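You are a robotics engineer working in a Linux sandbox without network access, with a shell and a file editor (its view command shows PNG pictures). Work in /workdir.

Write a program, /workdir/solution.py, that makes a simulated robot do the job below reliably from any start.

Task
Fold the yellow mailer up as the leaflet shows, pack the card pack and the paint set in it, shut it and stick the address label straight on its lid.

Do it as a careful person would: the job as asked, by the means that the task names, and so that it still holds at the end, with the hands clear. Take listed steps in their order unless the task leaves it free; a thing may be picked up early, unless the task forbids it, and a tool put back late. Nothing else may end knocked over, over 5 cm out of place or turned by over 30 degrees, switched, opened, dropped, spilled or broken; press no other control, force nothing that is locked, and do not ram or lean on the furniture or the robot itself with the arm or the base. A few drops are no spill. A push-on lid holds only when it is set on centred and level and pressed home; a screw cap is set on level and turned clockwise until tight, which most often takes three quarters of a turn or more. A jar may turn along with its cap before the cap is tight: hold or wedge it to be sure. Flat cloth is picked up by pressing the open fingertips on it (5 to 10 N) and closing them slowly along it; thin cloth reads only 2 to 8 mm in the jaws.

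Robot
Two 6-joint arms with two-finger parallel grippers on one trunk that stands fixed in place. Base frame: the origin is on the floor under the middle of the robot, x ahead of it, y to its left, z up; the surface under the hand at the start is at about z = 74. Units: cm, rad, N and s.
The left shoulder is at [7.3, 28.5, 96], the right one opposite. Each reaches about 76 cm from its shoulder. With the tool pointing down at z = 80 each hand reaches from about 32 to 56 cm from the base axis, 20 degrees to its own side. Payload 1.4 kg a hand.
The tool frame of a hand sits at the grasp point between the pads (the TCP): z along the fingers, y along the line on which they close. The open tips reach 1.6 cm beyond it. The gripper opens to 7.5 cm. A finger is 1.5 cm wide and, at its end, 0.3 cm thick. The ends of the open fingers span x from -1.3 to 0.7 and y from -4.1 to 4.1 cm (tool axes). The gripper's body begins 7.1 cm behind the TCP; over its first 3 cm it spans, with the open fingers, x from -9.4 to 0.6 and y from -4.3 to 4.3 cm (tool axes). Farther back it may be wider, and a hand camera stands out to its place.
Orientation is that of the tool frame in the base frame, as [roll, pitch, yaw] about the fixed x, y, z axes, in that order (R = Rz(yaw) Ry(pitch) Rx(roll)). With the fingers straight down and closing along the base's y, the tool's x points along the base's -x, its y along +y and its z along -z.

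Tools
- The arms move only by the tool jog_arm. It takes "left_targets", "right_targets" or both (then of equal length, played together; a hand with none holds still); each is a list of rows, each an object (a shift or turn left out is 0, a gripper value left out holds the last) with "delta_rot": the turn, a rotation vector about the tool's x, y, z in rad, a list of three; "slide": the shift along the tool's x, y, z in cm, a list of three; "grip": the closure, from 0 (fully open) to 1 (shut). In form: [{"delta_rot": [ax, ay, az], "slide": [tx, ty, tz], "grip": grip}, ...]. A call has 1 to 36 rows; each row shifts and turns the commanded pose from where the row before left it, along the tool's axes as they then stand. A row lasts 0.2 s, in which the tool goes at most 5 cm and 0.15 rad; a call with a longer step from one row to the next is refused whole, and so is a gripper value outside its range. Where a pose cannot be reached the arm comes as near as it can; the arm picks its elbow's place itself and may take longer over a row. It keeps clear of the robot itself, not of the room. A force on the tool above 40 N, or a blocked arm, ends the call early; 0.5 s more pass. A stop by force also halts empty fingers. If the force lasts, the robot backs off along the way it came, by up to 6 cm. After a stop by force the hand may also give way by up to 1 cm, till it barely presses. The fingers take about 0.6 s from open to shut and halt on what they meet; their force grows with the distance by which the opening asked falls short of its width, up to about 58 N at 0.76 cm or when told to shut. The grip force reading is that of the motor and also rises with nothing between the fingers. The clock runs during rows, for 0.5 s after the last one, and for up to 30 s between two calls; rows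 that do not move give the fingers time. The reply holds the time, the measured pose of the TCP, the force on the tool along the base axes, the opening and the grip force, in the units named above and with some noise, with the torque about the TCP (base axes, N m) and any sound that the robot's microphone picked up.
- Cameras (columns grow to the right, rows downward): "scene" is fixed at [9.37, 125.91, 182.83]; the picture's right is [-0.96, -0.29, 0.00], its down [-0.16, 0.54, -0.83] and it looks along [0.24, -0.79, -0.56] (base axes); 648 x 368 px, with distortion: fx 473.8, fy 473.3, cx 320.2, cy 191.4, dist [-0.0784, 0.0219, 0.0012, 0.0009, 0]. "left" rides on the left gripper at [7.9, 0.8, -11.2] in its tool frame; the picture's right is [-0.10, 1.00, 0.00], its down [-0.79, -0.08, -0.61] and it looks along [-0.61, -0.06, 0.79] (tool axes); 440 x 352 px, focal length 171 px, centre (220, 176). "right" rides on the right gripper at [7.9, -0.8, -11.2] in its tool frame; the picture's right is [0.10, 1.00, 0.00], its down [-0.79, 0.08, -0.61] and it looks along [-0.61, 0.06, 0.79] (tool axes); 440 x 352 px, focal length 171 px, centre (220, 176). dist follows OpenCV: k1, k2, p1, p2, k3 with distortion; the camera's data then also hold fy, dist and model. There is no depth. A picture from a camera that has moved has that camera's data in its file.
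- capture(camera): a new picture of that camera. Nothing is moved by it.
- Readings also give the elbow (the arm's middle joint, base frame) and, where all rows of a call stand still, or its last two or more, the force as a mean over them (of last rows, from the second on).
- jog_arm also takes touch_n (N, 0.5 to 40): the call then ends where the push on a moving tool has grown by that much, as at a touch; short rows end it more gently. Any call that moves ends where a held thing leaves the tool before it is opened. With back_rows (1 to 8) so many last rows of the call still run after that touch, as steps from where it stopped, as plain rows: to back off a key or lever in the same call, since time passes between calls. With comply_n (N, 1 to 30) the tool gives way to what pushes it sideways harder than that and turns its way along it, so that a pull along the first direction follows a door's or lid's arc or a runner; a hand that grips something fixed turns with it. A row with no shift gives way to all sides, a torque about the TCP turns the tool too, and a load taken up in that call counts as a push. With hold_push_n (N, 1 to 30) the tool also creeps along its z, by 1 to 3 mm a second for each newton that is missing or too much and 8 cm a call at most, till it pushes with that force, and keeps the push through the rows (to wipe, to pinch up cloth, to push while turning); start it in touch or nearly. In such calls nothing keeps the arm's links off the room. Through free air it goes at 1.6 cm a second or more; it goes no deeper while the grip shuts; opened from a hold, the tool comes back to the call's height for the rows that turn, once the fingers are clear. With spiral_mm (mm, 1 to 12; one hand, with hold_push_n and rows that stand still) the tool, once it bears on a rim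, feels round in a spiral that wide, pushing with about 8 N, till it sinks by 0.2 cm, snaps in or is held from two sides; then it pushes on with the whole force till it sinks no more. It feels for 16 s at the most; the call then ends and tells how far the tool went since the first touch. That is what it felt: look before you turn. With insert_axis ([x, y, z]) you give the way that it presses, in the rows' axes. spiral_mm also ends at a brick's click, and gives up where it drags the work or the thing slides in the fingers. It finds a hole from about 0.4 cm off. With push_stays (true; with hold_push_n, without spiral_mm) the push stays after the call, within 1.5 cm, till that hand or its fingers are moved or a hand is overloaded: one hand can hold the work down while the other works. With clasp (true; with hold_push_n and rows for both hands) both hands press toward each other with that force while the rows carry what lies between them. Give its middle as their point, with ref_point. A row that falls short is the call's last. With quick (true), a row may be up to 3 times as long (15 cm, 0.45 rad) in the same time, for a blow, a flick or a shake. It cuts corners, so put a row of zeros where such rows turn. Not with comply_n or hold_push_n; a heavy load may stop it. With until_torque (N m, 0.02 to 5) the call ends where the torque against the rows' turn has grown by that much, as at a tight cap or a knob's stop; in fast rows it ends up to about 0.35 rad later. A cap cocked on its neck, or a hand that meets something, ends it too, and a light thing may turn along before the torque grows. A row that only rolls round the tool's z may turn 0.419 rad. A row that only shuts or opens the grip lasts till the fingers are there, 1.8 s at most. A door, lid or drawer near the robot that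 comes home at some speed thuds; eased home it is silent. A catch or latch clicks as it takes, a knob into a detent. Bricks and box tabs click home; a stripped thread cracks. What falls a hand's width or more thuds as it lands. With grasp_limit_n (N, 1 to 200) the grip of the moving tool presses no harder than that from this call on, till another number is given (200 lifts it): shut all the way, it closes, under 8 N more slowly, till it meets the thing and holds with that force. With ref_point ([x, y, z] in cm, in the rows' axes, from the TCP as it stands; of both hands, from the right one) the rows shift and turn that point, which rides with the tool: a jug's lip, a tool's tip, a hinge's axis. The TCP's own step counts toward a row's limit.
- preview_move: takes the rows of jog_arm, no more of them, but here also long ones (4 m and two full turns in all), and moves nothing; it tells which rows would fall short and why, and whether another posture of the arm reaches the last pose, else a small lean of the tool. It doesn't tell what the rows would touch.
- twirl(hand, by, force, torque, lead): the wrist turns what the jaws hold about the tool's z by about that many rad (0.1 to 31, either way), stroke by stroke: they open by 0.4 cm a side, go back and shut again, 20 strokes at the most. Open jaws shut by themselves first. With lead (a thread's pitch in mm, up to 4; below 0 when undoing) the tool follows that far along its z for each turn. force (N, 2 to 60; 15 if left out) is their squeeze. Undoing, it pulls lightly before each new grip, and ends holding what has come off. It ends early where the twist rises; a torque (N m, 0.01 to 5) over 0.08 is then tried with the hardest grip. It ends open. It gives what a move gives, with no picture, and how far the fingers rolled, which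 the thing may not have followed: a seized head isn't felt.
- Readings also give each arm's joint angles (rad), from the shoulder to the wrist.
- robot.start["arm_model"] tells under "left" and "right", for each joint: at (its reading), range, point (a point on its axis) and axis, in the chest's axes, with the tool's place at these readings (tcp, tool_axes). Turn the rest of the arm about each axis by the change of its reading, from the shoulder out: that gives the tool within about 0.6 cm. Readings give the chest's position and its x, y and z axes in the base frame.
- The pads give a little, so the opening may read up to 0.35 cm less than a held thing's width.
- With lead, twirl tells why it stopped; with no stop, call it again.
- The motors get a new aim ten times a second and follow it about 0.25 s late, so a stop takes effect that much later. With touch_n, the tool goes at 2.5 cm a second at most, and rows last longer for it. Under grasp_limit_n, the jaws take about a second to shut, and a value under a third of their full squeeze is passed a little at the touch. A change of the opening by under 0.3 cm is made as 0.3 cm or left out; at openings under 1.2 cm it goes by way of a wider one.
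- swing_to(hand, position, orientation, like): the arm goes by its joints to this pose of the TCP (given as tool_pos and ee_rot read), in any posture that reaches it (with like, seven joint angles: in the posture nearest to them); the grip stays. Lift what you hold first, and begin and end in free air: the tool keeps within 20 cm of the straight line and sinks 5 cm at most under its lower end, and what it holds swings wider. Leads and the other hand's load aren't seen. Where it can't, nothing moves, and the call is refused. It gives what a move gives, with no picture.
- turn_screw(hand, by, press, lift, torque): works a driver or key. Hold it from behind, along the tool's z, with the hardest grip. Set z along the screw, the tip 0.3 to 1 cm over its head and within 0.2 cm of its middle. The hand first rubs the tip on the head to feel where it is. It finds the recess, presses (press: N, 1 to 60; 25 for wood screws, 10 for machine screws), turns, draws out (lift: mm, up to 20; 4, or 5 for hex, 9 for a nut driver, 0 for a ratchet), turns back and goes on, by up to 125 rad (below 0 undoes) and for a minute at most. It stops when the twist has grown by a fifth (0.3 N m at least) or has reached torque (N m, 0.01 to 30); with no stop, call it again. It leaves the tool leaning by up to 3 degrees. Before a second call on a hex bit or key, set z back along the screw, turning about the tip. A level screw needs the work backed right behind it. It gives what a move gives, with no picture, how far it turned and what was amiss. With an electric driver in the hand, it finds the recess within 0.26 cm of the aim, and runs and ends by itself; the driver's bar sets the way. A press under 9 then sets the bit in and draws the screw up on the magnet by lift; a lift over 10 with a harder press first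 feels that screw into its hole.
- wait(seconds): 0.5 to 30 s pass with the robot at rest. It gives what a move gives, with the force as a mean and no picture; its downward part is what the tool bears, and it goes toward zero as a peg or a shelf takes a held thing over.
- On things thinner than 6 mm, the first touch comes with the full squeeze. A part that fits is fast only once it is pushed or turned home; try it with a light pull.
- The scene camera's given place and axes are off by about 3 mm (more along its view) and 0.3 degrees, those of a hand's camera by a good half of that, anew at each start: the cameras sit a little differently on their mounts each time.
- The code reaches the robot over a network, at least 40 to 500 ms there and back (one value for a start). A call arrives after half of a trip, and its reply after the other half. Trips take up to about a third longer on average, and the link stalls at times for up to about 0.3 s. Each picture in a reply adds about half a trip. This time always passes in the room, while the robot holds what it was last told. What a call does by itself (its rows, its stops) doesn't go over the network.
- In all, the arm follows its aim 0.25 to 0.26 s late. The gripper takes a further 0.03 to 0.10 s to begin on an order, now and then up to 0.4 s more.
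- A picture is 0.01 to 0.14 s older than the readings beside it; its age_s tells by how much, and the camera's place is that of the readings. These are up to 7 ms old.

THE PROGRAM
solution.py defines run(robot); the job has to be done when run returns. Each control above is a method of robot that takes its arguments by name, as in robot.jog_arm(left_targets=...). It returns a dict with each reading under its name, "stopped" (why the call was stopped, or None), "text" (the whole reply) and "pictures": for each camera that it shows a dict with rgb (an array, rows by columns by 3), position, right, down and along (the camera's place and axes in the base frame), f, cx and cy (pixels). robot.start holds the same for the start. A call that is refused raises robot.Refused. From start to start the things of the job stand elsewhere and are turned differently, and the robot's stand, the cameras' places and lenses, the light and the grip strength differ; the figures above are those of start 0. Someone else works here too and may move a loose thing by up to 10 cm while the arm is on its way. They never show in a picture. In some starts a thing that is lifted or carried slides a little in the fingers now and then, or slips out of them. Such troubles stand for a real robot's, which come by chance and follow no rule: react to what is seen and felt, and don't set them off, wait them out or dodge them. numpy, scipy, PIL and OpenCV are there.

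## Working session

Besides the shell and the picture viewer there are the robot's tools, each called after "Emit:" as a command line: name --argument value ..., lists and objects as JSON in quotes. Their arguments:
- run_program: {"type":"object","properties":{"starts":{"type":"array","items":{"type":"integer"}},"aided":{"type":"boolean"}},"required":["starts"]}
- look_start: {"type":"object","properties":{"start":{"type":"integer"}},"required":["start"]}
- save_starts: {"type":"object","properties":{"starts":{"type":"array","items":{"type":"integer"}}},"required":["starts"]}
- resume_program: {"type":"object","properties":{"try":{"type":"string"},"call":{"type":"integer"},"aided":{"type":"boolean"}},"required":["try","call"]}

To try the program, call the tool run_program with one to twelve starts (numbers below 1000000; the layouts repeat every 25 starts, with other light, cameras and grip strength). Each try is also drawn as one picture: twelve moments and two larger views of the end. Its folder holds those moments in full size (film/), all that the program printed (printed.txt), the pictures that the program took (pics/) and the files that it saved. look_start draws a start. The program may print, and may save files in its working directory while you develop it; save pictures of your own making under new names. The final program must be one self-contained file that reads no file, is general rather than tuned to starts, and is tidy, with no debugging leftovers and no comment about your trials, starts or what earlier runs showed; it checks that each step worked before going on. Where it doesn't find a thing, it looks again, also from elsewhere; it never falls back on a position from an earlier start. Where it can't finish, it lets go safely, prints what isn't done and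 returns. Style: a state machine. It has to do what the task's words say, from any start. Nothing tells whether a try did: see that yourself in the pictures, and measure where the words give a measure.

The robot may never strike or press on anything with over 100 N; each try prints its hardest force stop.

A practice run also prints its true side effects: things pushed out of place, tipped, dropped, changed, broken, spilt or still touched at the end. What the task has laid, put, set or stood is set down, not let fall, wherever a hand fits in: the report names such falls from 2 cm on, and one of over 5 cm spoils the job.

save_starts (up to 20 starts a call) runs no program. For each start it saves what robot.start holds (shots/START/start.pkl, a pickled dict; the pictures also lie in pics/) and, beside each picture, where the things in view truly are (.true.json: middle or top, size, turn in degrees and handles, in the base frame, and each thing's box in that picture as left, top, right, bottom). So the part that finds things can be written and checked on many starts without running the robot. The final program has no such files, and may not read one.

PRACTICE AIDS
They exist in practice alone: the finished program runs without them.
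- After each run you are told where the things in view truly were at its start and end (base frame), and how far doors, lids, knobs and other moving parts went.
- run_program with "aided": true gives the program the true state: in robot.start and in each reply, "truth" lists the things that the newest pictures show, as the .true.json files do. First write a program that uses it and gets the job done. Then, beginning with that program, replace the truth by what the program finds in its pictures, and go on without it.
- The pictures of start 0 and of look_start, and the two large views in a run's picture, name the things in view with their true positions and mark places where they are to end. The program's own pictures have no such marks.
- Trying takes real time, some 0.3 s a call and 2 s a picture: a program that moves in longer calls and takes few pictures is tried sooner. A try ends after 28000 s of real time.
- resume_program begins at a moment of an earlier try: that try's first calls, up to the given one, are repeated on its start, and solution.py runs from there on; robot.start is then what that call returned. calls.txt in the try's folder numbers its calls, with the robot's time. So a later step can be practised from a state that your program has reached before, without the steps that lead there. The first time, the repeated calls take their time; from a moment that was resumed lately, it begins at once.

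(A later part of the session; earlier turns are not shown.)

Emit:
run_program --starts '[168,169,170,171,172,173,174,175,176,177,178,179]' --aided false

```text
start 168: the program ran to its end; ended at 1379 s after 761 calls; force stops 0; side effects: none; picture: runs/085_start168/film.png
truly, at the start (base frame, cm): yellow mailer middle [34.6, -13.4, 74.2], turned -104.0 degrees; card pack middle [29.4, -50.9, 76.0], turned 8.0 degrees; yellow mailer inside top [35.0, -13.5, 74.3], turned -104.0 degrees; paint set middle [28.7, -41.0, 76.1], turned 1.0 degrees; address label middle [41.2, 22.6, 81.5], turned -87.0 degrees; yellow mailer left front ear middle [28.9, 0.0, 74.2], turned to -0.0 degrees (shut 90.0, open 0.0); yellow mailer front wall middle [26.0, -11.3, 74.2], turned to -0.0 degrees (shut 90.0, open 0.0); yellow mailer left outer wall middle [37.6, -1.4, 74.2], turned to -0.0 degrees (shut 90.0, open 0.0); yellow mailer left wall top middle [38.4, 1.9, 74.2], turned to -0.0 degrees (shut 90.0, open 0.0); yellow mailer left inner wall middle [39.2, 5.1, 74.2], turned to -0.0 degrees (shut 90.0, open 0.0); yellow mailer right inner wall middle [30.0, -32.0, 74.1], turned to -0.0 degrees (shut 90.0, open 0.0); yellow mailer right wall top middle [30.8, -28.8, 74.2], turned to -0.0 degrees (shut 90.0, open 0.0); yellow mailer right front ear middle [23.3, -22.6, 74.2], turned to -0.0 degrees (shut 90.0, open 0.0); yellow mailer right outer wall middle [31.7, -25.5, 74.2], turned to 0.0 degrees (shut 90.0, open 0.0); yellow mailer left back ear middle [46.0, -4.3, 74.1], turned to 0.0 degrees (shut 90.0, open 0.0); yellow mailer back wall middle [43.3, -15.6, 74.1], turned to 0.0 degrees (shut 90.0, open 0.0)
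truly, at the end (base frame, cm): address label middle [43.7, -3.3, 80.2], turned -96.0 degrees; folded painting t-shirt middle [37.0, 41.5, 77.1], turned -89.0 degrees; folded painting t-shirt middle [38.0, 42.0, 75.0], turned -91.0 degrees; label feeder middle [45.0, 22.8, 77.7], turned -87.0 degrees; yellow mailer right wall top middle [42.9, -12.7, 80.3], turned to 80.2 degrees (shut 90.0, open 0.0); yellow mailer right outer wall middle [42.9, -13.0, 77.2], turned to 89.6 degrees (shut 90.0, open 0.0); small goods board middle [29.7, -46.3, 74.5], turned 0.0 degrees; yellow mailer right inner wall middle [42.9, -12.3, 77.4], turned to 99.1 degrees (shut 90.0, open 0.0); yellow mailer lid middle [43.9, -3.7, 80.0], turned to 91.2 degrees (shut 90.0, open 0.0); yellow mailer front wall middle [37.9, -3.1, 77.2], turned to 89.3 degrees (shut 90.0, open 0.0); yellow mailer left wall top middle [44.7, 5.2, 80.3], turned to 89.7 degrees (shut 90.0, open 0.0); yellow mailer left outer wall middle [44.8, 5.6, 77.2], turned to 89.6 degrees (shut 90.0, open 0.0); yellow mailer left inner wall middle [44.7, 4.9, 77.3], turned to 89.6 degrees (shut 90.0, open 0.0); yellow mailer left lid wing middle [44.7, 4.2, 77.8], turned to 94.8 degrees (shut 90.0, open 0.0); blue ringed brush middle [57.0, -56.2, 76.1], turned -90.0 degrees; red ringed brush middle [57.0, -59.3, 76.1], turned -90.0 degrees
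truly, parts that move: yellow mailer left front ear turns from 90 (shut) to 0 (open) degrees: -0 at the start, -23 to 162.1 on the way, 89.5 at the end; yellow mailer front wall turns from 90 (shut) to 0 (open) degrees: -0 at the start, -0 to 145 on the way, 89.3 at the end; yellow mailer left outer wall turns from 90 (shut) to 0 (open) degrees: -0 at the start, -0.1 to 102.5 on the way, 89.6 at the end; yellow mailer left wall top turns from 90 (shut) to 0 (open) degrees: -0 at the start, -2.3 to 91.2 on the way, 89.7 at the end; yellow mailer left inner wall turns from 90 (shut) to 0 (open) degrees: -0 at the start, -0 to 138.4 on the way, 89.6 at the end; yellow mailer right inner wall turns from 90 (shut) to 0 (open) degrees: -0 at the start, -0.1 to 139.5 on the way, 99.1 at the end; yellow mailer right wall top turns from 90 (shut) to 0 (open) degrees: -0 at the start, -2 to 88.7 on the way, 80.2 at the end; yellow mailer right front ear turns from 90 (shut) to 0 (open) degrees: -0 at the start, -23 to 172 on the way, 89.5 at the end
Could not crease the front wall: a flap does not come off the table.
The mailer is folded, packed, shut and labelled.

start 169: the program ran to its end; ended at 1140 s after 730 calls; force stops 0; side effects: none; picture: runs/085_start169/film.png
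truly, at the start (base frame, cm): yellow mailer middle [33.5, 1.6, 74.1], turned -88.0 degrees; card pack middle [37.7, -39.7, 76.0], turned 29.0 degrees; yellow mailer inside top [33.9, 1.7, 74.3], turned -88.0 degrees; paint set middle [33.5, -30.6, 76.0], turned 22.0 degrees; address label middle [34.5, 36.2, 81.5], turned -107.0 degrees; yellow mailer left outer wall middle [33.0, 14.0, 74.1], turned to -0.0 degrees (shut 90.0, open 0.0); yellow mailer left wall top middle [32.9, 17.4, 74.1], turned to 0.0 degrees (shut 90.0, open 0.0); yellow mailer left front ear middle [24.2, 12.9, 74.1], turned to -0.0 degrees (shut 90.0, open 0.0); yellow mailer left back ear middle [41.9, 13.6, 74.1], turned to 0.0 degrees (shut 90.0, open 0.0); yellow mailer front wall middle [24.6, 1.3, 74.1], turned to 0.0 degrees (shut 90.0, open 0.0); yellow mailer left inner wall middle [32.8, 20.7, 74.1], turned to 0.0 degrees (shut 90.0, open 0.0); yellow mailer back wall middle [42.5, 2.0, 74.1], turned to -0.0 degrees (shut 90.0, open 0.0); yellow mailer right inner wall middle [34.2, -17.5, 74.1], turned to 0.0 degrees (shut 90.0, open 0.0); yellow mailer right wall top middle [34.1, -14.1, 74.1], turned to 0.0 degrees (shut 90.0, open 0.0); yellow mailer right outer wall middle [34.0, -10.7, 74.1], turned to -0.0 degrees (shut 90.0, open 0.0); yellow mailer right front ear middle [25.1, -10.3, 74.1], turned to -0.0 degrees (shut 90.0, open 0.0)
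truly, at the end (base frame, cm): address label middle [42.9, 0.3, 80.2], turned -98.0 degrees; label feeder middle [38.2, 35.1, 77.7], turned -107.0 degrees; small goods board middle [35.6, -35.2, 74.5], turned 25.0 degrees; yellow mailer right wall top middle [41.8, -8.9, 80.3], turned to 83.2 degrees (shut 90.0, open 0.0); yellow mailer right outer wall middle [41.8, -9.2, 77.2], turned to 89.6 degrees (shut 90.0, open 0.0); yellow mailer left wall top middle [44.6, 8.9, 80.3], turned to 88.4 degrees (shut 90.0, open 0.0); yellow mailer right inner wall middle [41.9, -8.5, 77.3], turned to 96.0 degrees (shut 90.0, open 0.0); yellow mailer left outer wall middle [44.7, 9.3, 77.2], turned to 89.6 degrees (shut 90.0, open 0.0); yellow mailer left inner wall middle [44.6, 8.6, 77.3], turned to 90.9 degrees (shut 90.0, open 0.0); folded painting t-shirt middle [37.0, 56.5, 77.1], turned -89.0 degrees; blue ringed brush middle [57.0, -41.2, 76.1], turned -90.0 degrees; folded painting t-shirt middle [38.0, 56.9, 75.0], turned -91.0 degrees; red ringed brush middle [57.0, -44.3, 76.1], turned -90.0 degrees; yellow mailer front wall middle [37.4, 1.0, 77.2], turned to 89.3 degrees (shut 90.0, open 0.0); yellow mailer lid middle [43.3, 0.0, 80.0], turned to 91.2 degrees (shut 90.0, open 0.0); yellow ringed brush middle [57.0, -47.4, 76.1], turned -90.0 degrees
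truly, parts that move: yellow mailer left outer wall turns from 90 (shut) to 0 (open) degrees: -0 at the start, -0.3 to 103.1 on the way, 89.6 at the end; yellow mailer left wall top turns from 90 (shut) to 0 (open) degrees: 0 at the start, -2.2 to 90.6 on the way, 88.4 at the end; yellow mailer left front ear turns from 90 (shut) to 0 (open) degrees: -0 at the start, -26.3 to 161 on the way, 89.5 at the end; yellow mailer left back ear turns from 90 (shut) to 0 (open) degrees: 0 at the start, 0 to 162.7 on the way, 89.5 at the end; yellow mailer front wall turns from 90 (shut) to 0 (open) degrees: 0 at the start, 0 to 146.1 on the way, 89.3 at the end; yellow mailer left inner wall turns from 90 (shut) to 0 (open) degrees: 0 at the start, -6.6 to 135.7 on the way, 90.9 at the end; yellow mailer back wall turns from 90 (shut) to 0 (open) degrees: -0 at the start, -1.4 to 92.4 on the way, 91.1 at the end; yellow mailer right inner wall turns from 90 (shut) to 0 (open) degrees: 0 at the start, 0 to 141.1 on the way, 96 at the end
Could not crease the left inner wall: no room to flip a flap.
The mailer is folded, packed, shut and labelled.

start 170: the program ran to its end; ended at 1318 s after 726 calls; force stops 0; side effects: none; picture: runs/085_start170/film.png
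truly, at the start (base frame, cm): yellow mailer middle [43.2, -6.2, 74.1], turned -119.0 degrees; card pack middle [43.0, -46.8, 76.0], turned 16.0 degrees; yellow mailer inside top [43.5, -6.4, 74.3], turned -119.0 degrees; paint set middle [41.0, -37.0, 76.0], turned 9.0 degrees; address label middle [41.3, 24.4, 81.5], turned -100.0 degrees; yellow mailer right inner wall middle [34.0, -23.0, 74.1], turned to 0.0 degrees (shut 90.0, open 0.0); small goods board middle [42.0, -41.9, 74.5], turned 12.0 degrees; yellow mailer right wall top middle [35.6, -20.1, 74.1], turned to 0.0 degrees (shut 90.0, open 0.0); yellow mailer right outer wall middle [37.2, -17.1, 74.1], turned to -0.0 degrees (shut 90.0, open 0.0); yellow mailer right back ear middle [45.4, -20.6, 74.1], turned to 0.0 degrees (shut 90.0, open 0.0); yellow mailer front wall middle [35.3, -2.0, 74.1], turned to 0.0 degrees (shut 90.0, open 0.0); yellow mailer right front ear middle [29.9, -12.2, 74.1], turned to -0.0 degrees (shut 90.0, open 0.0); yellow mailer right lid wing middle [53.8, -23.9, 74.1], turned to 0.0 degrees (shut 90.0, open 0.0); yellow mailer left front ear middle [41.0, 8.2, 74.1], turned to -0.0 degrees (shut 90.0, open 0.0); yellow mailer left outer wall middle [49.1, 4.7, 74.1], turned to -0.0 degrees (shut 90.0, open 0.0); yellow mailer back wall middle [51.0, -10.5, 74.1], turned to -0.0 degrees (shut 90.0, open 0.0)
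truly, at the end (base frame, cm): address label middle [43.8, -7.3, 80.2], turned -96.0 degrees; yellow mailer right wall top middle [42.2, -16.6, 80.3], turned to 80.4 degrees (shut 90.0, open 0.0); label feeder middle [45.0, 23.8, 77.7], turned -100.0 degrees; yellow mailer right outer wall middle [42.2, -16.9, 77.2], turned to 89.6 degrees (shut 90.0, open 0.0); yellow mailer right inner wall middle [42.3, -16.2, 77.4], turned to 98.9 degrees (shut 90.0, open 0.0); small goods board middle [42.0, -41.9, 74.5], turned 12.0 degrees; folded painting t-shirt middle [42.0, 46.5, 77.1], turned -89.0 degrees; folded painting t-shirt middle [43.0, 46.9, 75.0], turned -91.0 degrees; yellow mailer lid middle [43.3, -7.7, 80.0], turned to 91.1 degrees (shut 90.0, open 0.0); yellow mailer front wall middle [37.4, -7.0, 77.2], turned to 89.3 degrees (shut 90.0, open 0.0); yellow mailer left wall top middle [44.3, 1.3, 80.2], turned to 91.5 degrees (shut 90.0, open 0.0); yellow mailer left outer wall middle [44.3, 1.6, 77.2], turned to 89.6 degrees (shut 90.0, open 0.0); yellow mailer left inner wall middle [44.2, 0.9, 77.2], turned to 87.8 degrees (shut 90.0, open 0.0); blue ringed brush middle [62.0, -51.2, 76.1], turned -90.0 degrees; red ringed brush middle [62.0, -54.4, 76.1], turned -90.0 degrees
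truly, parts that move: yellow mailer right inner wall turns from 90 (shut) to 0 (open) degrees: 0 at the start, 0 to 140 on the way, 98.9 at the end; yellow mailer right wall top turns from 90 (shut) to 0 (open) degrees: 0 at the start, -2.1 to 89.6 on the way, 80.4 at the end; yellow mailer right outer wall turns from 90 (shut) to 0 (open) degrees: -0 at the start, -0.1 to 90.6 on the way, 89.6 at the end; yellow mailer right back ear turns from 90 (shut) to 0 (open) degrees: 0 at the start, 0 to 171.9 on the way, 89.5 at the end; yellow mailer front wall turns from 90 (shut) to 0 (open) degrees: 0 at the start, 0 to 144.1 on the way, 89.3 at the end; yellow mailer right front ear turns from 90 (shut) to 0 (open) degrees: -0 at the start, -21 to 172 on the way, 89.5 at the end; yellow mailer right lid wing turns from 90 (shut) to 0 (open) degrees: 0 at the start, 0 to 167.2 on the way, 90.4 at the end; yellow mailer left front ear turns from 90 (shut) to 0 (open) degrees: -0 at the start, -21 to 164 on the way, 89.5 at the end
Could not crease the left back ear: stopped in row 2 (right hand): the held thing left the tool; the commanded pose is now the measured one.
The mailer is folded, packed, shut and labelled.

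start 171: the program ran to its end; ended at 1261 s after 793 calls; force stops 1, the hardest at 40 N; side effects: none; picture: runs/085_start171/film.png
truly, at the start (base frame, cm): yellow mailer middle [44.4, 3.1, 74.2], turned -106.0 degrees; card pack middle [45.2, -24.6, 76.0], turned -84.0 degrees; yellow mailer inside top [44.8, 3.0, 74.3], turned -106.0 degrees; paint set middle [55.2, -24.3, 76.0], turned -91.0 degrees; address label middle [51.1, 39.3, 81.5], turned -77.0 degrees; yellow mailer right inner wall middle [39.3, -15.3, 74.2], turned to -0.0 degrees (shut 90.0, open 0.0); yellow mailer right wall top middle [40.1, -12.1, 74.2], turned to -0.0 degrees (shut 90.0, open 0.0); yellow mailer right outer wall middle [41.1, -8.9, 74.2], turned to 0.0 degrees (shut 90.0, open 0.0); yellow mailer front wall middle [35.8, 5.5, 74.2], turned to -0.0 degrees (shut 90.0, open 0.0); yellow mailer right front ear middle [32.8, -5.7, 74.2], turned to -0.0 degrees (shut 90.0, open 0.0); yellow mailer left front ear middle [39.0, 16.6, 74.2], turned to -0.0 degrees (shut 90.0, open 0.0); small goods board middle [50.2, -24.5, 74.6], turned -88.0 degrees; yellow mailer right back ear middle [49.8, -10.5, 74.1], turned to 0.0 degrees (shut 90.0, open 0.0); yellow mailer left outer wall middle [47.7, 15.0, 74.2], turned to -0.0 degrees (shut 90.0, open 0.0); yellow mailer left wall top middle [48.6, 18.3, 74.2], turned to -0.0 degrees (shut 90.0, open 0.0); yellow mailer left inner wall middle [49.5, 21.5, 74.2], turned to -0.0 degrees (shut 90.0, open 0.0)
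truly, at the end (base frame, cm): address label middle [42.0, 10.0, 80.2], turned -95.0 degrees; yellow mailer left wall top middle [43.2, 18.5, 80.3], turned to 89.2 degrees (shut 90.0, open 0.0); yellow mailer left outer wall middle [43.2, 18.9, 77.2], turned to 89.5 degrees (shut 90.0, open 0.0); yellow mailer left lid wing middle [43.1, 17.8, 77.8], turned to 89.0 degrees (shut 90.0, open 0.0); yellow mailer left inner wall middle [43.1, 18.2, 77.3], turned to 90.1 degrees (shut 90.0, open 0.0); yellow mailer front wall middle [36.3, 10.2, 77.2], turned to 89.3 degrees (shut 90.0, open 0.0); yellow mailer lid middle [42.3, 9.6, 80.0], turned to 91.0 degrees (shut 90.0, open 0.0); small goods board middle [50.2, -24.4, 74.5], turned -89.0 degrees; label feeder middle [54.8, 40.1, 77.7], turned -77.0 degrees; yellow mailer right wall top middle [41.3, 0.6, 80.3], turned to 84.1 degrees (shut 90.0, open 0.0); yellow mailer right inner wall middle [41.3, 1.0, 77.3], turned to 95.2 degrees (shut 90.0, open 0.0); yellow mailer right outer wall middle [41.3, 0.3, 77.2], turned to 89.6 degrees (shut 90.0, open 0.0); folded painting t-shirt middle [47.0, 61.5, 77.1], turned -89.0 degrees; folded painting t-shirt middle [48.0, 61.9, 75.0], turned -91.0 degrees; blue ringed brush middle [67.0, -36.2, 76.1], turned -90.0 degrees; red ringed brush middle [67.0, -39.3, 76.1], turned -90.0 degrees
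truly, parts that move: yellow mailer right inner wall turns from 90 (shut) to 0 (open) degrees: -0 at the start, -5 to 133.3 on the way, 95.2 at the end; yellow mailer right wall top turns from 90 (shut) to 0 (open) degrees: -0 at the start, -2.7 to 90.1 on the way, 84.1 at the end; yellow mailer right outer wall turns from 90 (shut) to 0 (open) degrees: 0 at the start, -1.6 to 102.6 on the way, 89.6 at the end; yellow mailer front wall turns from 90 (shut) to 0 (open) degrees: -0 at the start, -0 to 143.4 on the way, 89.3 at the end; yellow mailer right front ear turns from 90 (shut) to 0 (open) degrees: -0 at the start, -18.9 to 158.2 on the way, 89.5 at the end; yellow mailer left front ear turns from 90 (shut) to 0 (open) degrees: -0 at the start, -18.9 to 162.3 on the way, 89.5 at the end; yellow mailer right back ear turns from 90 (shut) to 0 (open) degrees: 0 at the start, 0 to 159.9 on the way, 89.5 at the end; yellow mailer left outer wall turns from 90 (shut) to 0 (open) degrees: -0 at the start, -0.2 to 90.6 on the way, 89.5 at the end
The mailer is folded, packed, shut and labelled.

start 172: the program ran to its end; ended at 1787 s after 977 calls; force stops 3, the hardest at 40 N; side effects: none; picture: runs/085_start172/film.png
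truly, at the start (base frame, cm): yellow mailer middle [45.4, -14.4, 74.2], turned -66.0 degrees; card pack middle [43.1, -43.5, 76.0], turned -82.0 degrees; yellow mailer inside top [45.8, -14.3, 74.3], turned -66.0 degrees; paint set middle [53.1, -42.9, 76.0], turned -89.0 degrees; address label middle [52.4, 24.4, 81.5], turned -69.0 degrees; yellow mailer left front ear middle [32.7, -7.3, 74.1], turned to 0.0 degrees (shut 90.0, open 0.0); yellow mailer left inner wall middle [37.8, 3.1, 74.2], turned to -0.0 degrees (shut 90.0, open 0.0); yellow mailer left wall top middle [39.1, 0.1, 74.2], turned to -0.0 degrees (shut 90.0, open 0.0); yellow mailer left outer wall middle [40.5, -3.0, 74.2], turned to -0.0 degrees (shut 90.0, open 0.0); yellow mailer front wall middle [37.3, -18.0, 74.1], turned to 0.0 degrees (shut 90.0, open 0.0); yellow mailer left back ear middle [48.9, -0.2, 74.2], turned to 0.0 degrees (shut 90.0, open 0.0); yellow mailer back wall middle [53.7, -10.8, 74.2], turned to -0.0 degrees (shut 90.0, open 0.0); small goods board middle [48.1, -43.2, 74.6], turned -86.0 degrees; yellow mailer left lid wing middle [57.6, 2.3, 74.2], turned to 0.0 degrees (shut 90.0, open 0.0); yellow mailer right front ear middle [42.0, -28.6, 74.1], turned to -0.0 degrees (shut 90.0, open 0.0); yellow mailer right outer wall middle [50.4, -25.8, 74.2], turned to 0.0 degrees (shut 90.0, open 0.0)
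truly, at the end (base frame, cm): card pack middle [39.0, -6.8, 75.2], turned -16.0 degrees; address label middle [40.4, -3.4, 81.7], turned -107.0 degrees; yellow mailer right lid wing middle [37.3, -14.0, 82.2], turned to -19.9 degrees (shut 90.0, open 0.0); yellow mailer right wall top middle [37.5, -12.7, 80.2], turned to 93.4 degrees (shut 90.0, open 0.0); folded painting t-shirt middle [52.0, 46.5, 77.1], turned -89.0 degrees; yellow mailer right outer wall middle [37.4, -13.0, 77.2], turned to 89.5 degrees (shut 90.0, open 0.0); folded painting t-shirt middle [53.0, 46.9, 75.0], turned -91.0 degrees; small goods board middle [48.0, -43.6, 74.5], turned -86.0 degrees; yellow mailer lid middle [40.4, -4.1, 81.4], turned to 77.7 degrees (shut 90.0, open 0.0); yellow mailer front wall middle [34.6, -2.2, 77.2], turned to 89.4 degrees (shut 90.0, open 0.0); label feeder middle [55.9, 25.8, 77.7], turned -69.0 degrees
truly, parts that move: yellow mailer left front ear turns from 90 (shut) to 0 (open) degrees: 0 at the start, -23.9 to 160.7 on the way, 89.5 at the end; yellow mailer left inner wall turns from 90 (shut) to 0 (open) degrees: -0 at the start, -0 to 136 on the way, 92.3 at the end; yellow mailer left wall top turns from 90 (shut) to 0 (open) degrees: -0 at the start, -1.8 to 91.3 on the way, 87.1 at the end; yellow mailer left outer wall turns from 90 (shut) to 0 (open) degrees: -0 at the start, -0.5 to 101.4 on the way, 89.6 at the end; yellow mailer front wall turns from 90 (shut) to 0 (open) degrees: 0 at the start, 0 to 145.3 on the way, 89.4 at the end; yellow mailer left back ear turns from 90 (shut) to 0 (open) degrees: 0 at the start, 0 to 164.1 on the way, 89.5 at the end; yellow mailer back wall turns from 90 (shut) to 0 (open) degrees: -0 at the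 start, -2.9 to 92.3 on the way, 90.9 at the end; yellow mailer left lid wing turns from 90 (shut) to 0 (open) degrees: 0 at the start, -1.1 to 166.3 on the way, 91.5 at the end
Could not crease the front wall: stopped in row 5 (right hand): the force on the tool passed its limit at 40 N (the readings are from after the stop); the commanded pose is now the measured one.
Could not crease the front wall: stopped in row 4 (right hand): the force on the tool passed its limit at 40 N (the readings are from after the stop); the commanded pose is now the measured one.
Could not make room to crease: stopped in row 4 (right hand): the force on the tool passed its limit at 40 N (the readings are from after the stop); the commanded pose is now the measured one.
Could not pack the card pack: stopped in row 1 (right hand): the held thing left the tool; the commanded pose is now the measured one.
Could not shut the lid: the lid does not stay shut.
Could not shut the lid: the lid does not stay shut.
Could not shut the lid: the lid does not stay shut.
Could not shut the lid: the lid does not stay shut.
Could not shut the lid: the lid does not stay shut.
The mailer is folded, packed, shut and labelled.

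start 173: the program ran to its end; ended at 1153 s after 728 calls; force stops 0; side effects: none; picture: runs/085_start173/film.png
truly, at the start (base frame, cm): yellow mailer middle [27.9, -4.4, 74.1], turned -97.0 degrees; card pack middle [35.9, -39.3, 76.0], turned 155.0 degrees; yellow mailer inside top [28.3, -4.5, 74.3], turned -97.0 degrees; paint set middle [31.0, -48.1, 76.0], turned 148.0 degrees; address label middle [41.7, 22.4, 81.5], turned -59.0 degrees; yellow mailer right inner wall middle [25.6, -23.4, 74.1], turned to 0.0 degrees (shut 90.0, open 0.0); yellow mailer right wall top middle [26.0, -20.1, 74.1], turned to 0.0 degrees (shut 90.0, open 0.0); yellow mailer front wall middle [19.0, -3.4, 74.1], turned to -0.0 degrees (shut 90.0, open 0.0); yellow mailer right outer wall middle [26.4, -16.7, 74.1], turned to -0.0 degrees (shut 90.0, open 0.0); yellow mailer right back ear middle [35.2, -17.0, 74.1], turned to 0.0 degrees (shut 90.0, open 0.0); yellow mailer left outer wall middle [29.3, 7.9, 74.1], turned to -0.0 degrees (shut 90.0, open 0.0); yellow mailer back wall middle [36.8, -5.5, 74.1], turned to -0.0 degrees (shut 90.0, open 0.0); yellow mailer left front ear middle [20.5, 8.2, 74.1], turned to -0.0 degrees (shut 90.0, open 0.0); yellow mailer left wall top middle [29.7, 11.3, 74.1], turned to 0.0 degrees (shut 90.0, open 0.0); yellow mailer left back ear middle [38.0, 6.1, 74.1], turned to 0.0 degrees (shut 90.0, open 0.0); yellow mailer right lid wing middle [44.3, -16.9, 74.1], turned to 0.0 degrees (shut 90.0, open 0.0)
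truly, at the end (base frame, cm): address label middle [41.0, -9.7, 80.2], turned -96.0 degrees; yellow mailer right wall top middle [39.9, -18.8, 80.3], turned to 86.9 degrees (shut 90.0, open 0.0); yellow mailer right outer wall middle [39.9, -19.1, 77.2], turned to 89.6 degrees (shut 90.0, open 0.0); yellow mailer right inner wall middle [40.0, -18.4, 77.3], turned to 92.5 degrees (shut 90.0, open 0.0); label feeder middle [45.0, 24.3, 77.7], turned -59.0 degrees; folded painting t-shirt middle [37.0, 46.5, 77.1], turned -89.0 degrees; small goods board middle [33.5, -43.7, 74.5], turned 151.0 degrees; folded painting t-shirt middle [38.0, 46.9, 75.0], turned -91.0 degrees; yellow mailer lid middle [41.0, -9.8, 80.0], turned to 91.1 degrees (shut 90.0, open 0.0); yellow mailer front wall middle [35.0, -9.1, 77.2], turned to 89.2 degrees (shut 90.0, open 0.0); yellow mailer back wall middle [46.7, -10.5, 77.2], turned to 91.2 degrees (shut 90.0, open 0.0); yellow mailer left wall top middle [41.9, -0.8, 80.2], turned to 91.2 degrees (shut 90.0, open 0.0); yellow mailer left lid wing middle [41.9, -1.8, 77.8], turned to 93.6 degrees (shut 90.0, open 0.0); yellow mailer left inner wall middle [41.9, -1.2, 77.2], turned to 88.2 degrees (shut 90.0, open 0.0); yellow mailer left outer wall middle [42.0, -0.5, 77.2], turned to 89.6 degrees (shut 90.0, open 0.0); blue ringed brush middle [57.0, -51.2, 76.1], turned -90.0 degrees
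truly, parts that move: yellow mailer right inner wall turns from 90 (shut) to 0 (open) degrees: 0 at the start, -0.1 to 137 on the way, 92.5 at the end; yellow mailer right wall top turns from 90 (shut) to 0 (open) degrees: 0 at the start, -2.2 to 89.8 on the way, 86.9 at the end; yellow mailer front wall turns from 90 (shut) to 0 (open) degrees: -0 at the start, -0 to 145.8 on the way, 89.2 at the end; yellow mailer right outer wall turns from 90 (shut) to 0 (open) degrees: -0 at the start, -0.3 to 90.5 on the way, 89.6 at the end; yellow mailer right back ear turns from 90 (shut) to 0 (open) degrees: 0 at the start, 0 to 171.9 on the way, 89.5 at the end; yellow mailer left outer wall turns from 90 (shut) to 0 (open) degrees: -0 at the start, -0.2 to 101.8 on the way, 89.6 at the end; yellow mailer back wall turns from 90 (shut) to 0 (open) degrees: -0 at the start, -0.4 to 92.3 on the way, 91.2 at the end; yellow mailer left front ear turns from 90 (shut) to 0 (open) degrees: -0 at the start, -25.8 to 166.9 on the way, 89.5 at the end
The mailer is folded, packed, shut and labelled.

start 174: the program ran to its end; ended at 1353 s after 660 calls; force stops 0; side effects: none; picture: runs/085_start174/film.png
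truly, at the start (base frame, cm): yellow mailer middle [40.6, 3.6, 74.1], turned -108.0 degrees; card pack middle [39.2, -36.8, 76.0], turned 10.0 degrees; yellow mailer inside top [41.0, 3.4, 74.3], turned -108.0 degrees; paint set middle [38.1, -26.8, 76.0], turned 3.0 degrees; address label middle [48.6, 37.5, 81.5], turned -98.0 degrees; yellow mailer right inner wall middle [34.7, -14.6, 74.1], turned to 0.0 degrees (shut 90.0, open 0.0); yellow mailer right wall top middle [35.7, -11.5, 74.1], turned to 0.0 degrees (shut 90.0, open 0.0); yellow mailer right outer wall middle [36.8, -8.2, 74.1], turned to -0.0 degrees (shut 90.0, open 0.0); small goods board middle [38.7, -31.8, 74.5], turned 6.0 degrees; yellow mailer right back ear middle [45.4, -10.2, 74.1], turned to 0.0 degrees (shut 90.0, open 0.0); yellow mailer right front ear middle [28.6, -4.8, 74.1], turned to -0.0 degrees (shut 90.0, open 0.0); yellow mailer front wall middle [32.1, 6.3, 74.1], turned to 0.0 degrees (shut 90.0, open 0.0); yellow mailer right lid wing middle [54.3, -11.9, 74.1], turned to 0.0 degrees (shut 90.0, open 0.0); yellow mailer left front ear middle [35.8, 17.3, 74.1], turned to -0.0 degrees (shut 90.0, open 0.0); yellow mailer back wall middle [49.1, 0.8, 74.1], turned to -0.0 degrees (shut 90.0, open 0.0); yellow mailer left outer wall middle [44.4, 15.3, 74.1], turned to -0.0 degrees (shut 90.0, open 0.0)
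truly, at the end (base frame, cm): address label middle [44.0, 5.5, 80.2], turned -91.0 degrees; small goods board middle [38.7, -31.8, 74.5], turned 6.0 degrees; yellow mailer left wall top middle [44.3, 14.3, 80.3], turned to 84.9 degrees (shut 90.0, open 0.0); yellow mailer left outer wall middle [44.3, 14.6, 77.2], turned to 89.6 degrees (shut 90.0, open 0.0); yellow mailer left inner wall middle [44.3, 13.9, 77.3], turned to 94.4 degrees (shut 90.0, open 0.0); label feeder middle [52.4, 37.0, 77.7], turned -98.0 degrees; yellow mailer front wall middle [38.2, 5.4, 77.2], turned to 89.3 degrees (shut 90.0, open 0.0); yellow mailer lid middle [44.2, 5.3, 80.0], turned to 91.2 degrees (shut 90.0, open 0.0); yellow mailer right wall top middle [44.0, -3.7, 80.3], turned to 88.9 degrees (shut 90.0, open 0.0); yellow mailer right outer wall middle [44.0, -4.1, 77.2], turned to 89.5 degrees (shut 90.0, open 0.0); yellow mailer right inner wall middle [44.0, -3.4, 77.3], turned to 90.4 degrees (shut 90.0, open 0.0); folded painting t-shirt middle [47.0, 56.5, 77.1], turned -89.0 degrees; yellow mailer back wall middle [50.0, 5.2, 77.2], turned to 91.1 degrees (shut 90.0, open 0.0); folded painting t-shirt middle [48.0, 56.9, 75.0], turned -91.0 degrees; blue ringed brush middle [67.0, -41.2, 76.1], turned -90.0 degrees; red ringed brush middle [67.0, -44.3, 76.1], turned -90.0 degrees
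truly, parts that move: yellow mailer right inner wall turns from 90 (shut) to 0 (open) degrees: 0 at the start, -5 to 137.1 on the way, 90.4 at the end; yellow mailer right wall top turns from 90 (shut) to 0 (open) degrees: 0 at the start, -2.3 to 92.1 on the way, 88.9 at the end; yellow mailer right outer wall turns from 90 (shut) to 0 (open) degrees: -0 at the start, -0.2 to 101.8 on the way, 89.5 at the end; yellow mailer right back ear turns from 90 (shut) to 0 (open) degrees: 0 at the start, 0 to 163.9 on the way, 89.5 at the end; yellow mailer right front ear turns from 90 (shut) to 0 (open) degrees: -0 at the start, -22.5 to 159.6 on the way, 89.5 at the end; yellow mailer front wall turns from 90 (shut) to 0 (open) degrees: 0 at the start, 0 to 144.7 on the way, 89.3 at the end; yellow mailer right lid wing turns from 90 (shut) to 0 (open) degrees: 0 at the start, 0 to 172 on the way, 90.5 at the end; yellow mailer left front ear turns from 90 (shut) to 0 (open) degrees: -0 at the start, -22.5 to 171.4 on the way, 89.5 at the end
The mailer is folded, packed, shut and labelled.

start 175: the program ran to its end; ended at 1247 s after 709 calls; force stops 0; side effects: none; picture: runs/085_start175/film.png
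truly, at the start (base frame, cm): yellow mailer middle [45.9, -10.2, 74.1], turned -168.0 degrees; card pack middle [36.8, -51.2, 76.0], turned -77.0 degrees; yellow mailer inside top [46.0, -10.5, 74.3], turned -168.0 degrees; paint set middle [46.7, -49.7, 76.0], turned -84.0 degrees; address label middle [38.2, 21.8, 81.5], turned -115.0 degrees; folded painting t-shirt middle [47.0, 41.5, 77.1], turned -89.0 degrees; folded painting t-shirt middle [48.0, 41.9, 75.0], turned -91.0 degrees; label feeder middle [41.6, 20.1, 77.7], turned -115.0 degrees; small goods board middle [41.8, -50.4, 74.5], turned -81.0 degrees; yellow mailer right lid wing middle [39.5, -29.8, 74.1], turned to 0.0 degrees (shut 90.0, open 0.0); yellow mailer right back ear middle [36.4, -21.2, 74.1], turned to 0.0 degrees (shut 90.0, open 0.0); yellow mailer tuck flap middle [51.5, -35.7, 74.1], turned to -0.0 degrees (shut 90.0, open 0.0)
truly, at the end (base frame, cm): address label middle [42.1, -6.3, 80.2], turned -90.0 degrees; label feeder middle [41.6, 20.1, 77.7], turned -115.0 degrees; yellow mailer right wall top middle [42.3, -15.5, 80.3], turned to 84.8 degrees (shut 90.0, open 0.0); yellow mailer right outer wall middle [42.3, -15.8, 77.2], turned to 89.6 degrees (shut 90.0, open 0.0); yellow mailer right inner wall middle [42.3, -15.1, 77.3], turned to 94.5 degrees (shut 90.0, open 0.0); folded painting t-shirt middle [47.0, 41.5, 77.1], turned -89.0 degrees; folded painting t-shirt middle [48.0, 41.9, 75.0], turned -91.0 degrees; yellow mailer lid middle [42.4, -6.5, 80.0], turned to 91.2 degrees (shut 90.0, open 0.0); yellow mailer front wall middle [36.4, -6.4, 77.2], turned to 89.3 degrees (shut 90.0, open 0.0); small goods board middle [41.8, -50.4, 74.5], turned -81.0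 degrees; yellow mailer left wall top middle [42.5, 2.5, 80.3], turned to 88.5 degrees (shut 90.0, open 0.0); yellow mailer left outer wall middle [42.5, 2.9, 77.2], turned to 89.6 degrees (shut 90.0, open 0.0); yellow mailer left inner wall middle [42.5, 2.2, 77.3], turned to 90.8 degrees (shut 90.0, open 0.0); yellow mailer left lid wing middle [42.5, 1.8, 77.8], turned to 89.0 degrees (shut 90.0, open 0.0)
truly, parts that move: yellow mailer right lid wing turns from 90 (shut) to 0 (open) degrees: 0 at the start, 0 to 172 on the way, 92.7 at the end; yellow mailer right back ear turns from 90 (shut) to 0 (open) degrees: 0 at the start, 0 to 169.1 on the way, 89.5 at the end; yellow mailer tuck flap turns from 90 (shut) to 0 (open) degrees: -0 at the start, -0 to 139.4 on the way, 88.4 at the end; yellow mailer right inner wall turns from 90 (shut) to 0 (open) degrees: -0 at the start, -0 to 140.6 on the way, 94.5 at the end; yellow mailer right wall top turns from 90 (shut) to 0 (open) degrees: -0 at the start, -2.4 to 90.1 on the way, 84.8 at the end; yellow mailer right outer wall turns from 90 (shut) to 0 (open) degrees: -0 at the start, -0.2 to 90.6 on the way, 89.6 at the end; yellow mailer lid turns from 90 (shut) to 0 (open) degrees: -0 at the start, -8.3 to 91.2 on the way, 91.2 at the end; yellow mailer back wall turns from 90 (shut) to 0 (open) degrees: -0 at the start, -0.2 to 92.4 on the way, 91.1 at the end
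Could not pack the paint set: the paint set is not between the fingers.
The mailer is folded, packed, shut and labelled.

start 176: the program ran to its end; ended at 1173 s after 641 calls; force stops 0; side effects: none; picture: runs/085_start176/film.png
truly, at the start (base frame, cm): yellow mailer middle [36.7, 1.4, 74.1], turned -88.0 degrees; card pack middle [44.5, -31.8, 76.0], turned -172.0 degrees; yellow mailer inside top [37.1, 1.4, 74.3], turned -88.0 degrees; paint set middle [45.1, -41.8, 76.0], turned -179.0 degrees; address label middle [42.7, 30.3, 81.5], turned -73.0 degrees; yellow mailer front wall middle [27.8, 1.2, 74.1], turned to 0.0 degrees (shut 90.0, open 0.0); yellow mailer left front ear middle [27.6, 12.8, 74.1], turned to -0.0 degrees (shut 90.0, open 0.0); yellow mailer left outer wall middle [36.4, 13.8, 74.1], turned to -0.0 degrees (shut 90.0, open 0.0); yellow mailer right front ear middle [28.2, -10.4, 74.1], turned to -0.0 degrees (shut 90.0, open 0.0); yellow mailer left wall top middle [36.3, 17.2, 74.1], turned to 0.0 degrees (shut 90.0, open 0.0); yellow mailer right outer wall middle [37.1, -11.0, 74.1], turned to -0.0 degrees (shut 90.0, open 0.0); yellow mailer left inner wall middle [36.2, 20.5, 74.1], turned to 0.0 degrees (shut 90.0, open 0.0); yellow mailer back wall middle [45.7, 1.7, 74.1], turned to -0.0 degrees (shut 90.0, open 0.0); yellow mailer left back ear middle [45.2, 13.3, 74.1], turned to 0.0 degrees (shut 90.0, open 0.0); yellow mailer right wall top middle [37.1, -14.3, 74.1], turned to 0.0 degrees (shut 90.0, open 0.0); yellow mailer right back ear middle [45.8, -9.9, 74.1], turned to 0.0 degrees (shut 90.0, open 0.0)
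truly, at the end (base frame, cm): address label middle [44.1, 0.7, 80.2], turned -89.0 degrees; label feeder middle [46.3, 31.5, 77.7], turned -73.0 degrees; small goods board middle [44.8, -36.8, 74.5], turned -176.0 degrees; yellow mailer right wall top middle [43.9, -8.6, 80.3], turned to 80.9 degrees (shut 90.0, open 0.0); yellow mailer left wall top middle [44.1, 9.5, 80.3], turned to 88.7 degrees (shut 90.0, open 0.0); yellow mailer right outer wall middle [43.9, -8.9, 77.2], turned to 89.6 degrees (shut 90.0, open 0.0); folded painting t-shirt middle [42.0, 51.5, 77.1], turned -89.0 degrees; yellow mailer right inner wall middle [43.9, -8.2, 77.4], turned to 98.3 degrees (shut 90.0, open 0.0); yellow mailer left outer wall middle [44.1, 9.8, 77.2], turned to 89.5 degrees (shut 90.0, open 0.0); yellow mailer left inner wall middle [44.1, 9.1, 77.3], turned to 90.6 degrees (shut 90.0, open 0.0); folded painting t-shirt middle [43.0, 51.9, 75.0], turned -91.0 degrees; yellow mailer front wall middle [38.1, 0.5, 77.2], turned to 89.3 degrees (shut 90.0, open 0.0); yellow mailer lid middle [44.0, 0.4, 80.0], turned to 91.2 degrees (shut 90.0, open 0.0); blue ringed brush middle [62.0, -46.2, 76.1], turned -90.0 degrees; red ringed brush middle [62.0, -49.3, 76.1], turned -90.0 degrees; yellow ringed brush middle [62.0, -52.4, 76.1], turned -90.0 degrees
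truly, parts that move: yellow mailer front wall turns from 90 (shut) to 0 (open) degrees: 0 at the start, 0 to 147.1 on the way, 89.3 at the end; yellow mailer left front ear turns from 90 (shut) to 0 (open) degrees: -0 at the start, -27.9 to 159 on the way, 89.5 at the end; yellow mailer left outer wall turns from 90 (shut) to 0 (open) degrees: -0 at the start, -0.2 to 99.6 on the way, 89.5 at the end; yellow mailer right front ear turns from 90 (shut) to 0 (open) degrees: -0 at the start, -27.9 to 162.3 on the way, 89.5 at the end; yellow mailer left wall top turns from 90 (shut) to 0 (open) degrees: 0 at the start, -2.2 to 90.4 on the way, 88.7 at the end; yellow mailer right outer wall turns from 90 (shut) to 0 (open) degrees: -0 at the start, -0.2 to 90.6 on the way, 89.6 at the end; yellow mailer left inner wall turns from 90 (shut) to 0 (open) degrees: 0 at the start, 0 to 137 on the way, 90.6 at the end; yellow mailer back wall turns from 90 (shut) to 0 (open) degrees: -0 at the start, -2.7 to 92.4 on the way, 91.1 at the end
The mailer is folded, packed, shut and labelled.

start 177: the program ran to its end; ended at 1104 s after 699 calls; force stops 0; side effects: none; picture: runs/085_start177/film.png
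truly, at the start (base frame, cm): yellow mailer middle [48.1, -11.2, 74.2], turned -112.0 degrees; card pack middle [39.3, -39.4, 76.0], turned -136.0 degrees; yellow mailer inside top [48.5, -11.4, 74.3], turned -112.0 degrees; paint set middle [45.8, -47.0, 76.0], turned -143.0 degrees; address label middle [44.7, 23.5, 81.5], turned -79.0 degrees; yellow mailer right inner wall middle [40.8, -28.9, 74.1], turned to -0.0 degrees (shut 90.0, open 0.0); yellow mailer right front ear middle [35.5, -18.6, 74.2], turned to -0.0 degrees (shut 90.0, open 0.0); yellow mailer right wall top middle [42.1, -25.8, 74.2], turned to -0.0 degrees (shut 90.0, open 0.0); yellow mailer front wall middle [39.8, -7.9, 74.2], turned to -0.0 degrees (shut 90.0, open 0.0); yellow mailer right outer wall middle [43.4, -22.7, 74.2], turned to 0.0 degrees (shut 90.0, open 0.0); yellow mailer left front ear middle [44.3, 2.8, 74.2], turned to -0.0 degrees (shut 90.0, open 0.0); small goods board middle [42.6, -43.2, 74.6], turned -140.0 degrees; yellow mailer right back ear middle [51.8, -25.3, 74.1], turned to 0.0 degrees (shut 90.0, open 0.0); yellow mailer left outer wall middle [52.8, 0.2, 74.2], turned to -0.0 degrees (shut 90.0, open 0.0); yellow mailer left wall top middle [54.1, 3.4, 74.2], turned to -0.0 degrees (shut 90.0, open 0.0); label feeder middle [48.4, 24.3, 77.7], turned -79.0 degrees
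truly, at the end (base frame, cm): address label middle [41.2, -8.3, 80.2], turned -92.0 degrees; yellow mailer right wall top middle [40.6, -17.6, 80.3], turned to 83.1 degrees (shut 90.0, open 0.0); yellow mailer right outer wall middle [40.6, -18.0, 77.2], turned to 89.6 degrees (shut 90.0, open 0.0); yellow mailer right inner wall middle [40.6, -17.3, 77.3], turned to 96.2 degrees (shut 90.0, open 0.0); label feeder middle [48.4, 24.3, 77.7], turned -79.0 degrees; yellow mailer lid middle [41.1, -8.6, 80.0], turned to 91.1 degrees (shut 90.0, open 0.0); small goods board middle [44.3, -43.0, 74.5], turned -149.0 degrees; yellow mailer front wall middle [35.1, -8.3, 77.2], turned to 89.2 degrees (shut 90.0, open 0.0); folded painting t-shirt middle [47.0, 46.5, 77.1], turned -89.0 degrees; folded painting t-shirt middle [48.0, 46.9, 75.0], turned -91.0 degrees; yellow mailer left wall top middle [41.5, 0.4, 80.2], turned to 93.5 degrees (shut 90.0, open 0.0); yellow mailer left lid wing middle [41.5, -0.4, 77.8], turned to 89.0 degrees (shut 90.0, open 0.0); yellow mailer left inner wall middle [41.5, 0.0, 77.2], turned to 85.8 degrees (shut 90.0, open 0.0); yellow mailer left outer wall middle [41.5, 0.7, 77.2], turned to 89.6 degrees (shut 90.0, open 0.0)
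truly, parts that move: yellow mailer right inner wall turns from 90 (shut) to 0 (open) degrees: -0 at the start, -0.1 to 140.5 on the way, 96.2 at the end; yellow mailer right front ear turns from 90 (shut) to 0 (open) degrees: -0 at the start, -17.6 to 165.3 on the way, 89.5 at the end; yellow mailer right wall top turns from 90 (shut) to 0 (open) degrees: -0 at the start, -2.4 to 89 on the way, 83.1 at the end; yellow mailer front wall turns from 90 (shut) to 0 (open) degrees: -0 at the start, -0 to 142.9 on the way, 89.2 at the end; yellow mailer right outer wall turns from 90 (shut) to 0 (open) degrees: 0 at the start, -0.2 to 90.6 on the way, 89.6 at the end; yellow mailer left front ear turns from 90 (shut) to 0 (open) degrees: -0 at the start, -17.6 to 158.9 on the way, 89.5 at the end; yellow mailer right back ear turns from 90 (shut) to 0 (open) degrees: 0 at the start, 0 to 170 on the way, 89.5 at the end; yellow mailer left outer wall turns from 90 (shut) to 0 (open) degrees: -0 at the start, -0.2 to 103.2 on the way, 89.6 at the end
The mailer is folded, packed, shut and labelled.

start 178: the program ran to its end; ended at 1160 s after 681 calls; force stops 0; side effects: none; picture: runs/085_start178/film.png
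truly, at the start (base frame, cm): yellow mailer middle [36.5, -7.1, 74.1], turned -32.0 degrees; card pack middle [33.6, -36.0, 76.0], turned -171.0 degrees; yellow mailer inside top [36.7, -6.8, 74.3], turned -32.0 degrees; paint set middle [34.4, -45.9, 76.0], turned -178.0 degrees; address label middle [35.0, 31.7, 81.5], turned -122.0 degrees; yellow mailer left outer wall middle [26.0, -0.6, 74.1], turned to -0.0 degrees (shut 90.0, open 0.0); yellow mailer left wall top middle [23.1, 1.2, 74.1], turned to 0.0 degrees (shut 90.0, open 0.0); yellow mailer left back ear middle [31.3, 6.5, 74.1], turned to 0.0 degrees (shut 90.0, open 0.0); yellow mailer left inner wall middle [20.2, 2.9, 74.1], turned to 0.0 degrees (shut 90.0, open 0.0); yellow mailer left front ear middle [22.0, -8.5, 74.1], turned to -0.0 degrees (shut 90.0, open 0.0); yellow mailer back wall middle [41.2, 0.5, 74.1], turned to -0.0 degrees (shut 90.0, open 0.0); yellow mailer left lid wing middle [37.0, 13.6, 74.1], turned to 0.0 degrees (shut 90.0, open 0.0); small goods board middle [34.0, -41.0, 74.5], turned -175.0 degrees; yellow mailer front wall middle [31.8, -14.7, 74.1], turned to 0.0 degrees (shut 90.0, open 0.0); yellow mailer lid middle [45.8, 8.0, 74.1], turned to -0.0 degrees (shut 90.0, open 0.0); yellow mailer right front ear middle [41.8, -20.7, 74.1], turned to -0.0 degrees (shut 90.0, open 0.0)
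truly, at the end (base frame, cm): address label middle [40.1, 0.6, 80.2], turned -100.0 degrees; label feeder middle [38.2, 29.6, 77.7], turned -122.0 degrees; small goods board middle [34.0, -41.0, 74.5], turned -175.0 degrees; yellow mailer right wall top middle [38.0, -8.6, 80.3], turned to 80.9 degrees (shut 90.0, open 0.0); yellow mailer left wall top middle [40.9, 9.2, 80.3], turned to 84.1 degrees (shut 90.0, open 0.0); folded painting t-shirt middle [37.0, 51.5, 77.1], turned -89.0 degrees; yellow mailer right outer wall middle [37.9, -9.0, 77.2], turned to 89.6 degrees (shut 90.0, open 0.0); yellow mailer right inner wall middle [38.0, -8.3, 77.4], turned to 98.4 degrees (shut 90.0, open 0.0); yellow mailer left outer wall middle [41.0, 9.5, 77.2], turned to 89.6 degrees (shut 90.0, open 0.0); yellow mailer left inner wall middle [40.9, 8.8, 77.3], turned to 95.1 degrees (shut 90.0, open 0.0); folded painting t-shirt middle [38.0, 51.9, 75.0], turned -91.0 degrees; yellow mailer front wall middle [33.6, 1.2, 77.2], turned to 89.2 degrees (shut 90.0, open 0.0); yellow mailer lid middle [39.5, 0.3, 80.0], turned to 91.1 degrees (shut 90.0, open 0.0); blue ringed brush middle [57.0, -46.2, 76.1], turned -90.0 degrees; red ringed brush middle [57.0, -49.3, 76.1], turned -90.0 degrees; yellow ringed brush middle [57.0, -52.4, 76.1], turned -90.0 degrees
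truly, parts that move: yellow mailer left outer wall turns from 90 (shut) to 0 (open) degrees: -0 at the start, -0.3 to 101.4 on the way, 89.6 at the end; yellow mailer left wall top turns from 90 (shut) to 0 (open) degrees: 0 at the start, -2.3 to 89.7 on the way, 84.1 at the end; yellow mailer left back ear turns from 90 (shut) to 0 (open) degrees: 0 at the start, 0 to 165 on the way, 89.5 at the end; yellow mailer left inner wall turns from 90 (shut) to 0 (open) degrees: 0 at the start, -4.4 to 136.6 on the way, 95.1 at the end; yellow mailer left front ear turns from 90 (shut) to 0 (open) degrees: -0 at the start, -23.1 to 158.7 on the way, 89.5 at the end; yellow mailer back wall turns from 90 (shut) to 0 (open) degrees: -0 at the start, -2.7 to 92.4 on the way, 91.2 at the end; yellow mailer left lid wing turns from 90 (shut) to 0 (open) degrees: 0 at the start, 0 to 172 on the way, 94.5 at the end; yellow mailer front wall turns from 90 (shut) to 0 (open) degrees: 0 at the start, 0 to 144.9 on the way, 89.2 at the end
Could not pack the card pack: the card pack is not between the fingers.
Could not pack the card pack: stopped in row 6 (right hand): the held thing left the tool; the commanded pose is now the measured one.
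The mailer is folded, packed, shut and labelled.

start 179: the program ran to its end; ended at 1350 s after 711 calls; force stops 0; side effects: none; picture: runs/085_start179/film.png
truly, at the start (base frame, cm): yellow mailer middle [36.9, -1.1, 74.1], turned -111.0 degrees; card pack middle [43.5, -38.3, 76.0], turned 16.0 degrees; yellow mailer inside top [37.3, -1.2, 74.3], turned -111.0 degrees; paint set middle [41.5, -28.5, 76.0], turned 9.0 degrees; address label middle [46.3, 36.0, 81.5], turned -122.0 degrees; yellow mailer front wall middle [28.6, 2.1, 74.1], turned to 0.0 degrees (shut 90.0, open 0.0); yellow mailer right inner wall middle [30.0, -18.9, 74.1], turned to 0.0 degrees (shut 90.0, open 0.0); yellow mailer right wall top middle [31.2, -15.8, 74.1], turned to 0.0 degrees (shut 90.0, open 0.0); yellow mailer right outer wall middle [32.4, -12.7, 74.1], turned to -0.0 degrees (shut 90.0, open 0.0); yellow mailer right back ear middle [41.0, -15.1, 74.1], turned to 0.0 degrees (shut 90.0, open 0.0); yellow mailer left front ear middle [32.8, 12.9, 74.1], turned to -0.0 degrees (shut 90.0, open 0.0); yellow mailer left outer wall middle [41.4, 10.5, 74.1], turned to -0.0 degrees (shut 90.0, open 0.0); yellow mailer right front ear middle [24.5, -8.8, 74.1], turned to -0.0 degrees (shut 90.0, open 0.0); small goods board middle [42.5, -33.4, 74.5], turned 12.0 degrees; yellow mailer right lid wing middle [49.8, -17.3, 74.1], turned to 0.0 degrees (shut 90.0, open 0.0); yellow mailer left wall top middle [42.6, 13.6, 74.1], turned to 0.0 degrees (shut 90.0, open 0.0)
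truly, at the end (base frame, cm): address label middle [42.2, -1.5, 80.2], turned -106.0 degrees; small goods board middle [42.6, -33.6, 74.5], turned 12.0 degrees; label feeder middle [49.5, 34.0, 77.7], turned -122.0 degrees; yellow mailer right wall top middle [40.4, -10.4, 80.3], turned to 79.2 degrees (shut 90.0, open 0.0); yellow mailer right outer wall middle [40.3, -10.7, 77.2], turned to 89.6 degrees (shut 90.0, open 0.0); yellow mailer right inner wall middle [40.5, -10.0, 77.4], turned to 100.0 degrees (shut 90.0, open 0.0); yellow mailer left wall top middle [45.1, 7.1, 80.3], turned to 85.9 degrees (shut 90.0, open 0.0); yellow mailer left outer wall middle [45.2, 7.4, 77.2], turned to 89.6 degrees (shut 90.0, open 0.0); yellow mailer left inner wall middle [45.0, 6.7, 77.3], turned to 93.5 degrees (shut 90.0, open 0.0); folded painting t-shirt middle [42.0, 56.5, 77.1], turned -89.0 degrees; yellow mailer lid middle [42.8, -1.7, 80.0], turned to 91.2 degrees (shut 90.0, open 0.0); yellow mailer front wall middle [37.0, -0.1, 77.2], turned to 89.3 degrees (shut 90.0, open 0.0); folded painting t-shirt middle [43.0, 56.9, 75.0], turned -91.0 degrees; blue ringed brush middle [62.0, -41.2, 76.1], turned -90.0 degrees; red ringed brush middle [62.0, -44.3, 76.1], turned -90.0 degrees; yellow ringed brush middle [62.0, -47.4, 76.1], turned -90.0 degrees
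truly, parts that move: yellow mailer front wall turns from 90 (shut) to 0 (open) degrees: 0 at the start, 0 to 147.2 on the way, 89.3 at the end; yellow mailer right inner wall turns from 90 (shut) to 0 (open) degrees: 0 at the start, 0 to 139.7 on the way, 100 at the end; yellow mailer right wall top turns from 90 (shut) to 0 (open) degrees: 0 at the start, -3.2 to 90.7 on the way, 79.2 at the end; yellow mailer right outer wall turns from 90 (shut) to 0 (open) degrees: -0 at the start, -0.7 to 90.6 on the way, 89.6 at the end; yellow mailer right back ear turns from 90 (shut) to 0 (open) degrees: 0 at the start, 0 to 172 on the way, 89.5 at the end; yellow mailer left front ear turns from 90 (shut) to 0 (open) degrees: -0 at the start, -28 to 160.3 on the way, 89.5 at the end; yellow mailer left outer wall turns from 90 (shut) to 0 (open) degrees: -0 at the start, -0.2 to 100.4 on the way, 89.6 at the end; yellow mailer right front ear turns from 90 (shut) to 0 (open) degrees: -0 at the start, -28 to 163.3 on the way, 89.5 at the end
The mailer is folded, packed, shut and labelled.
```

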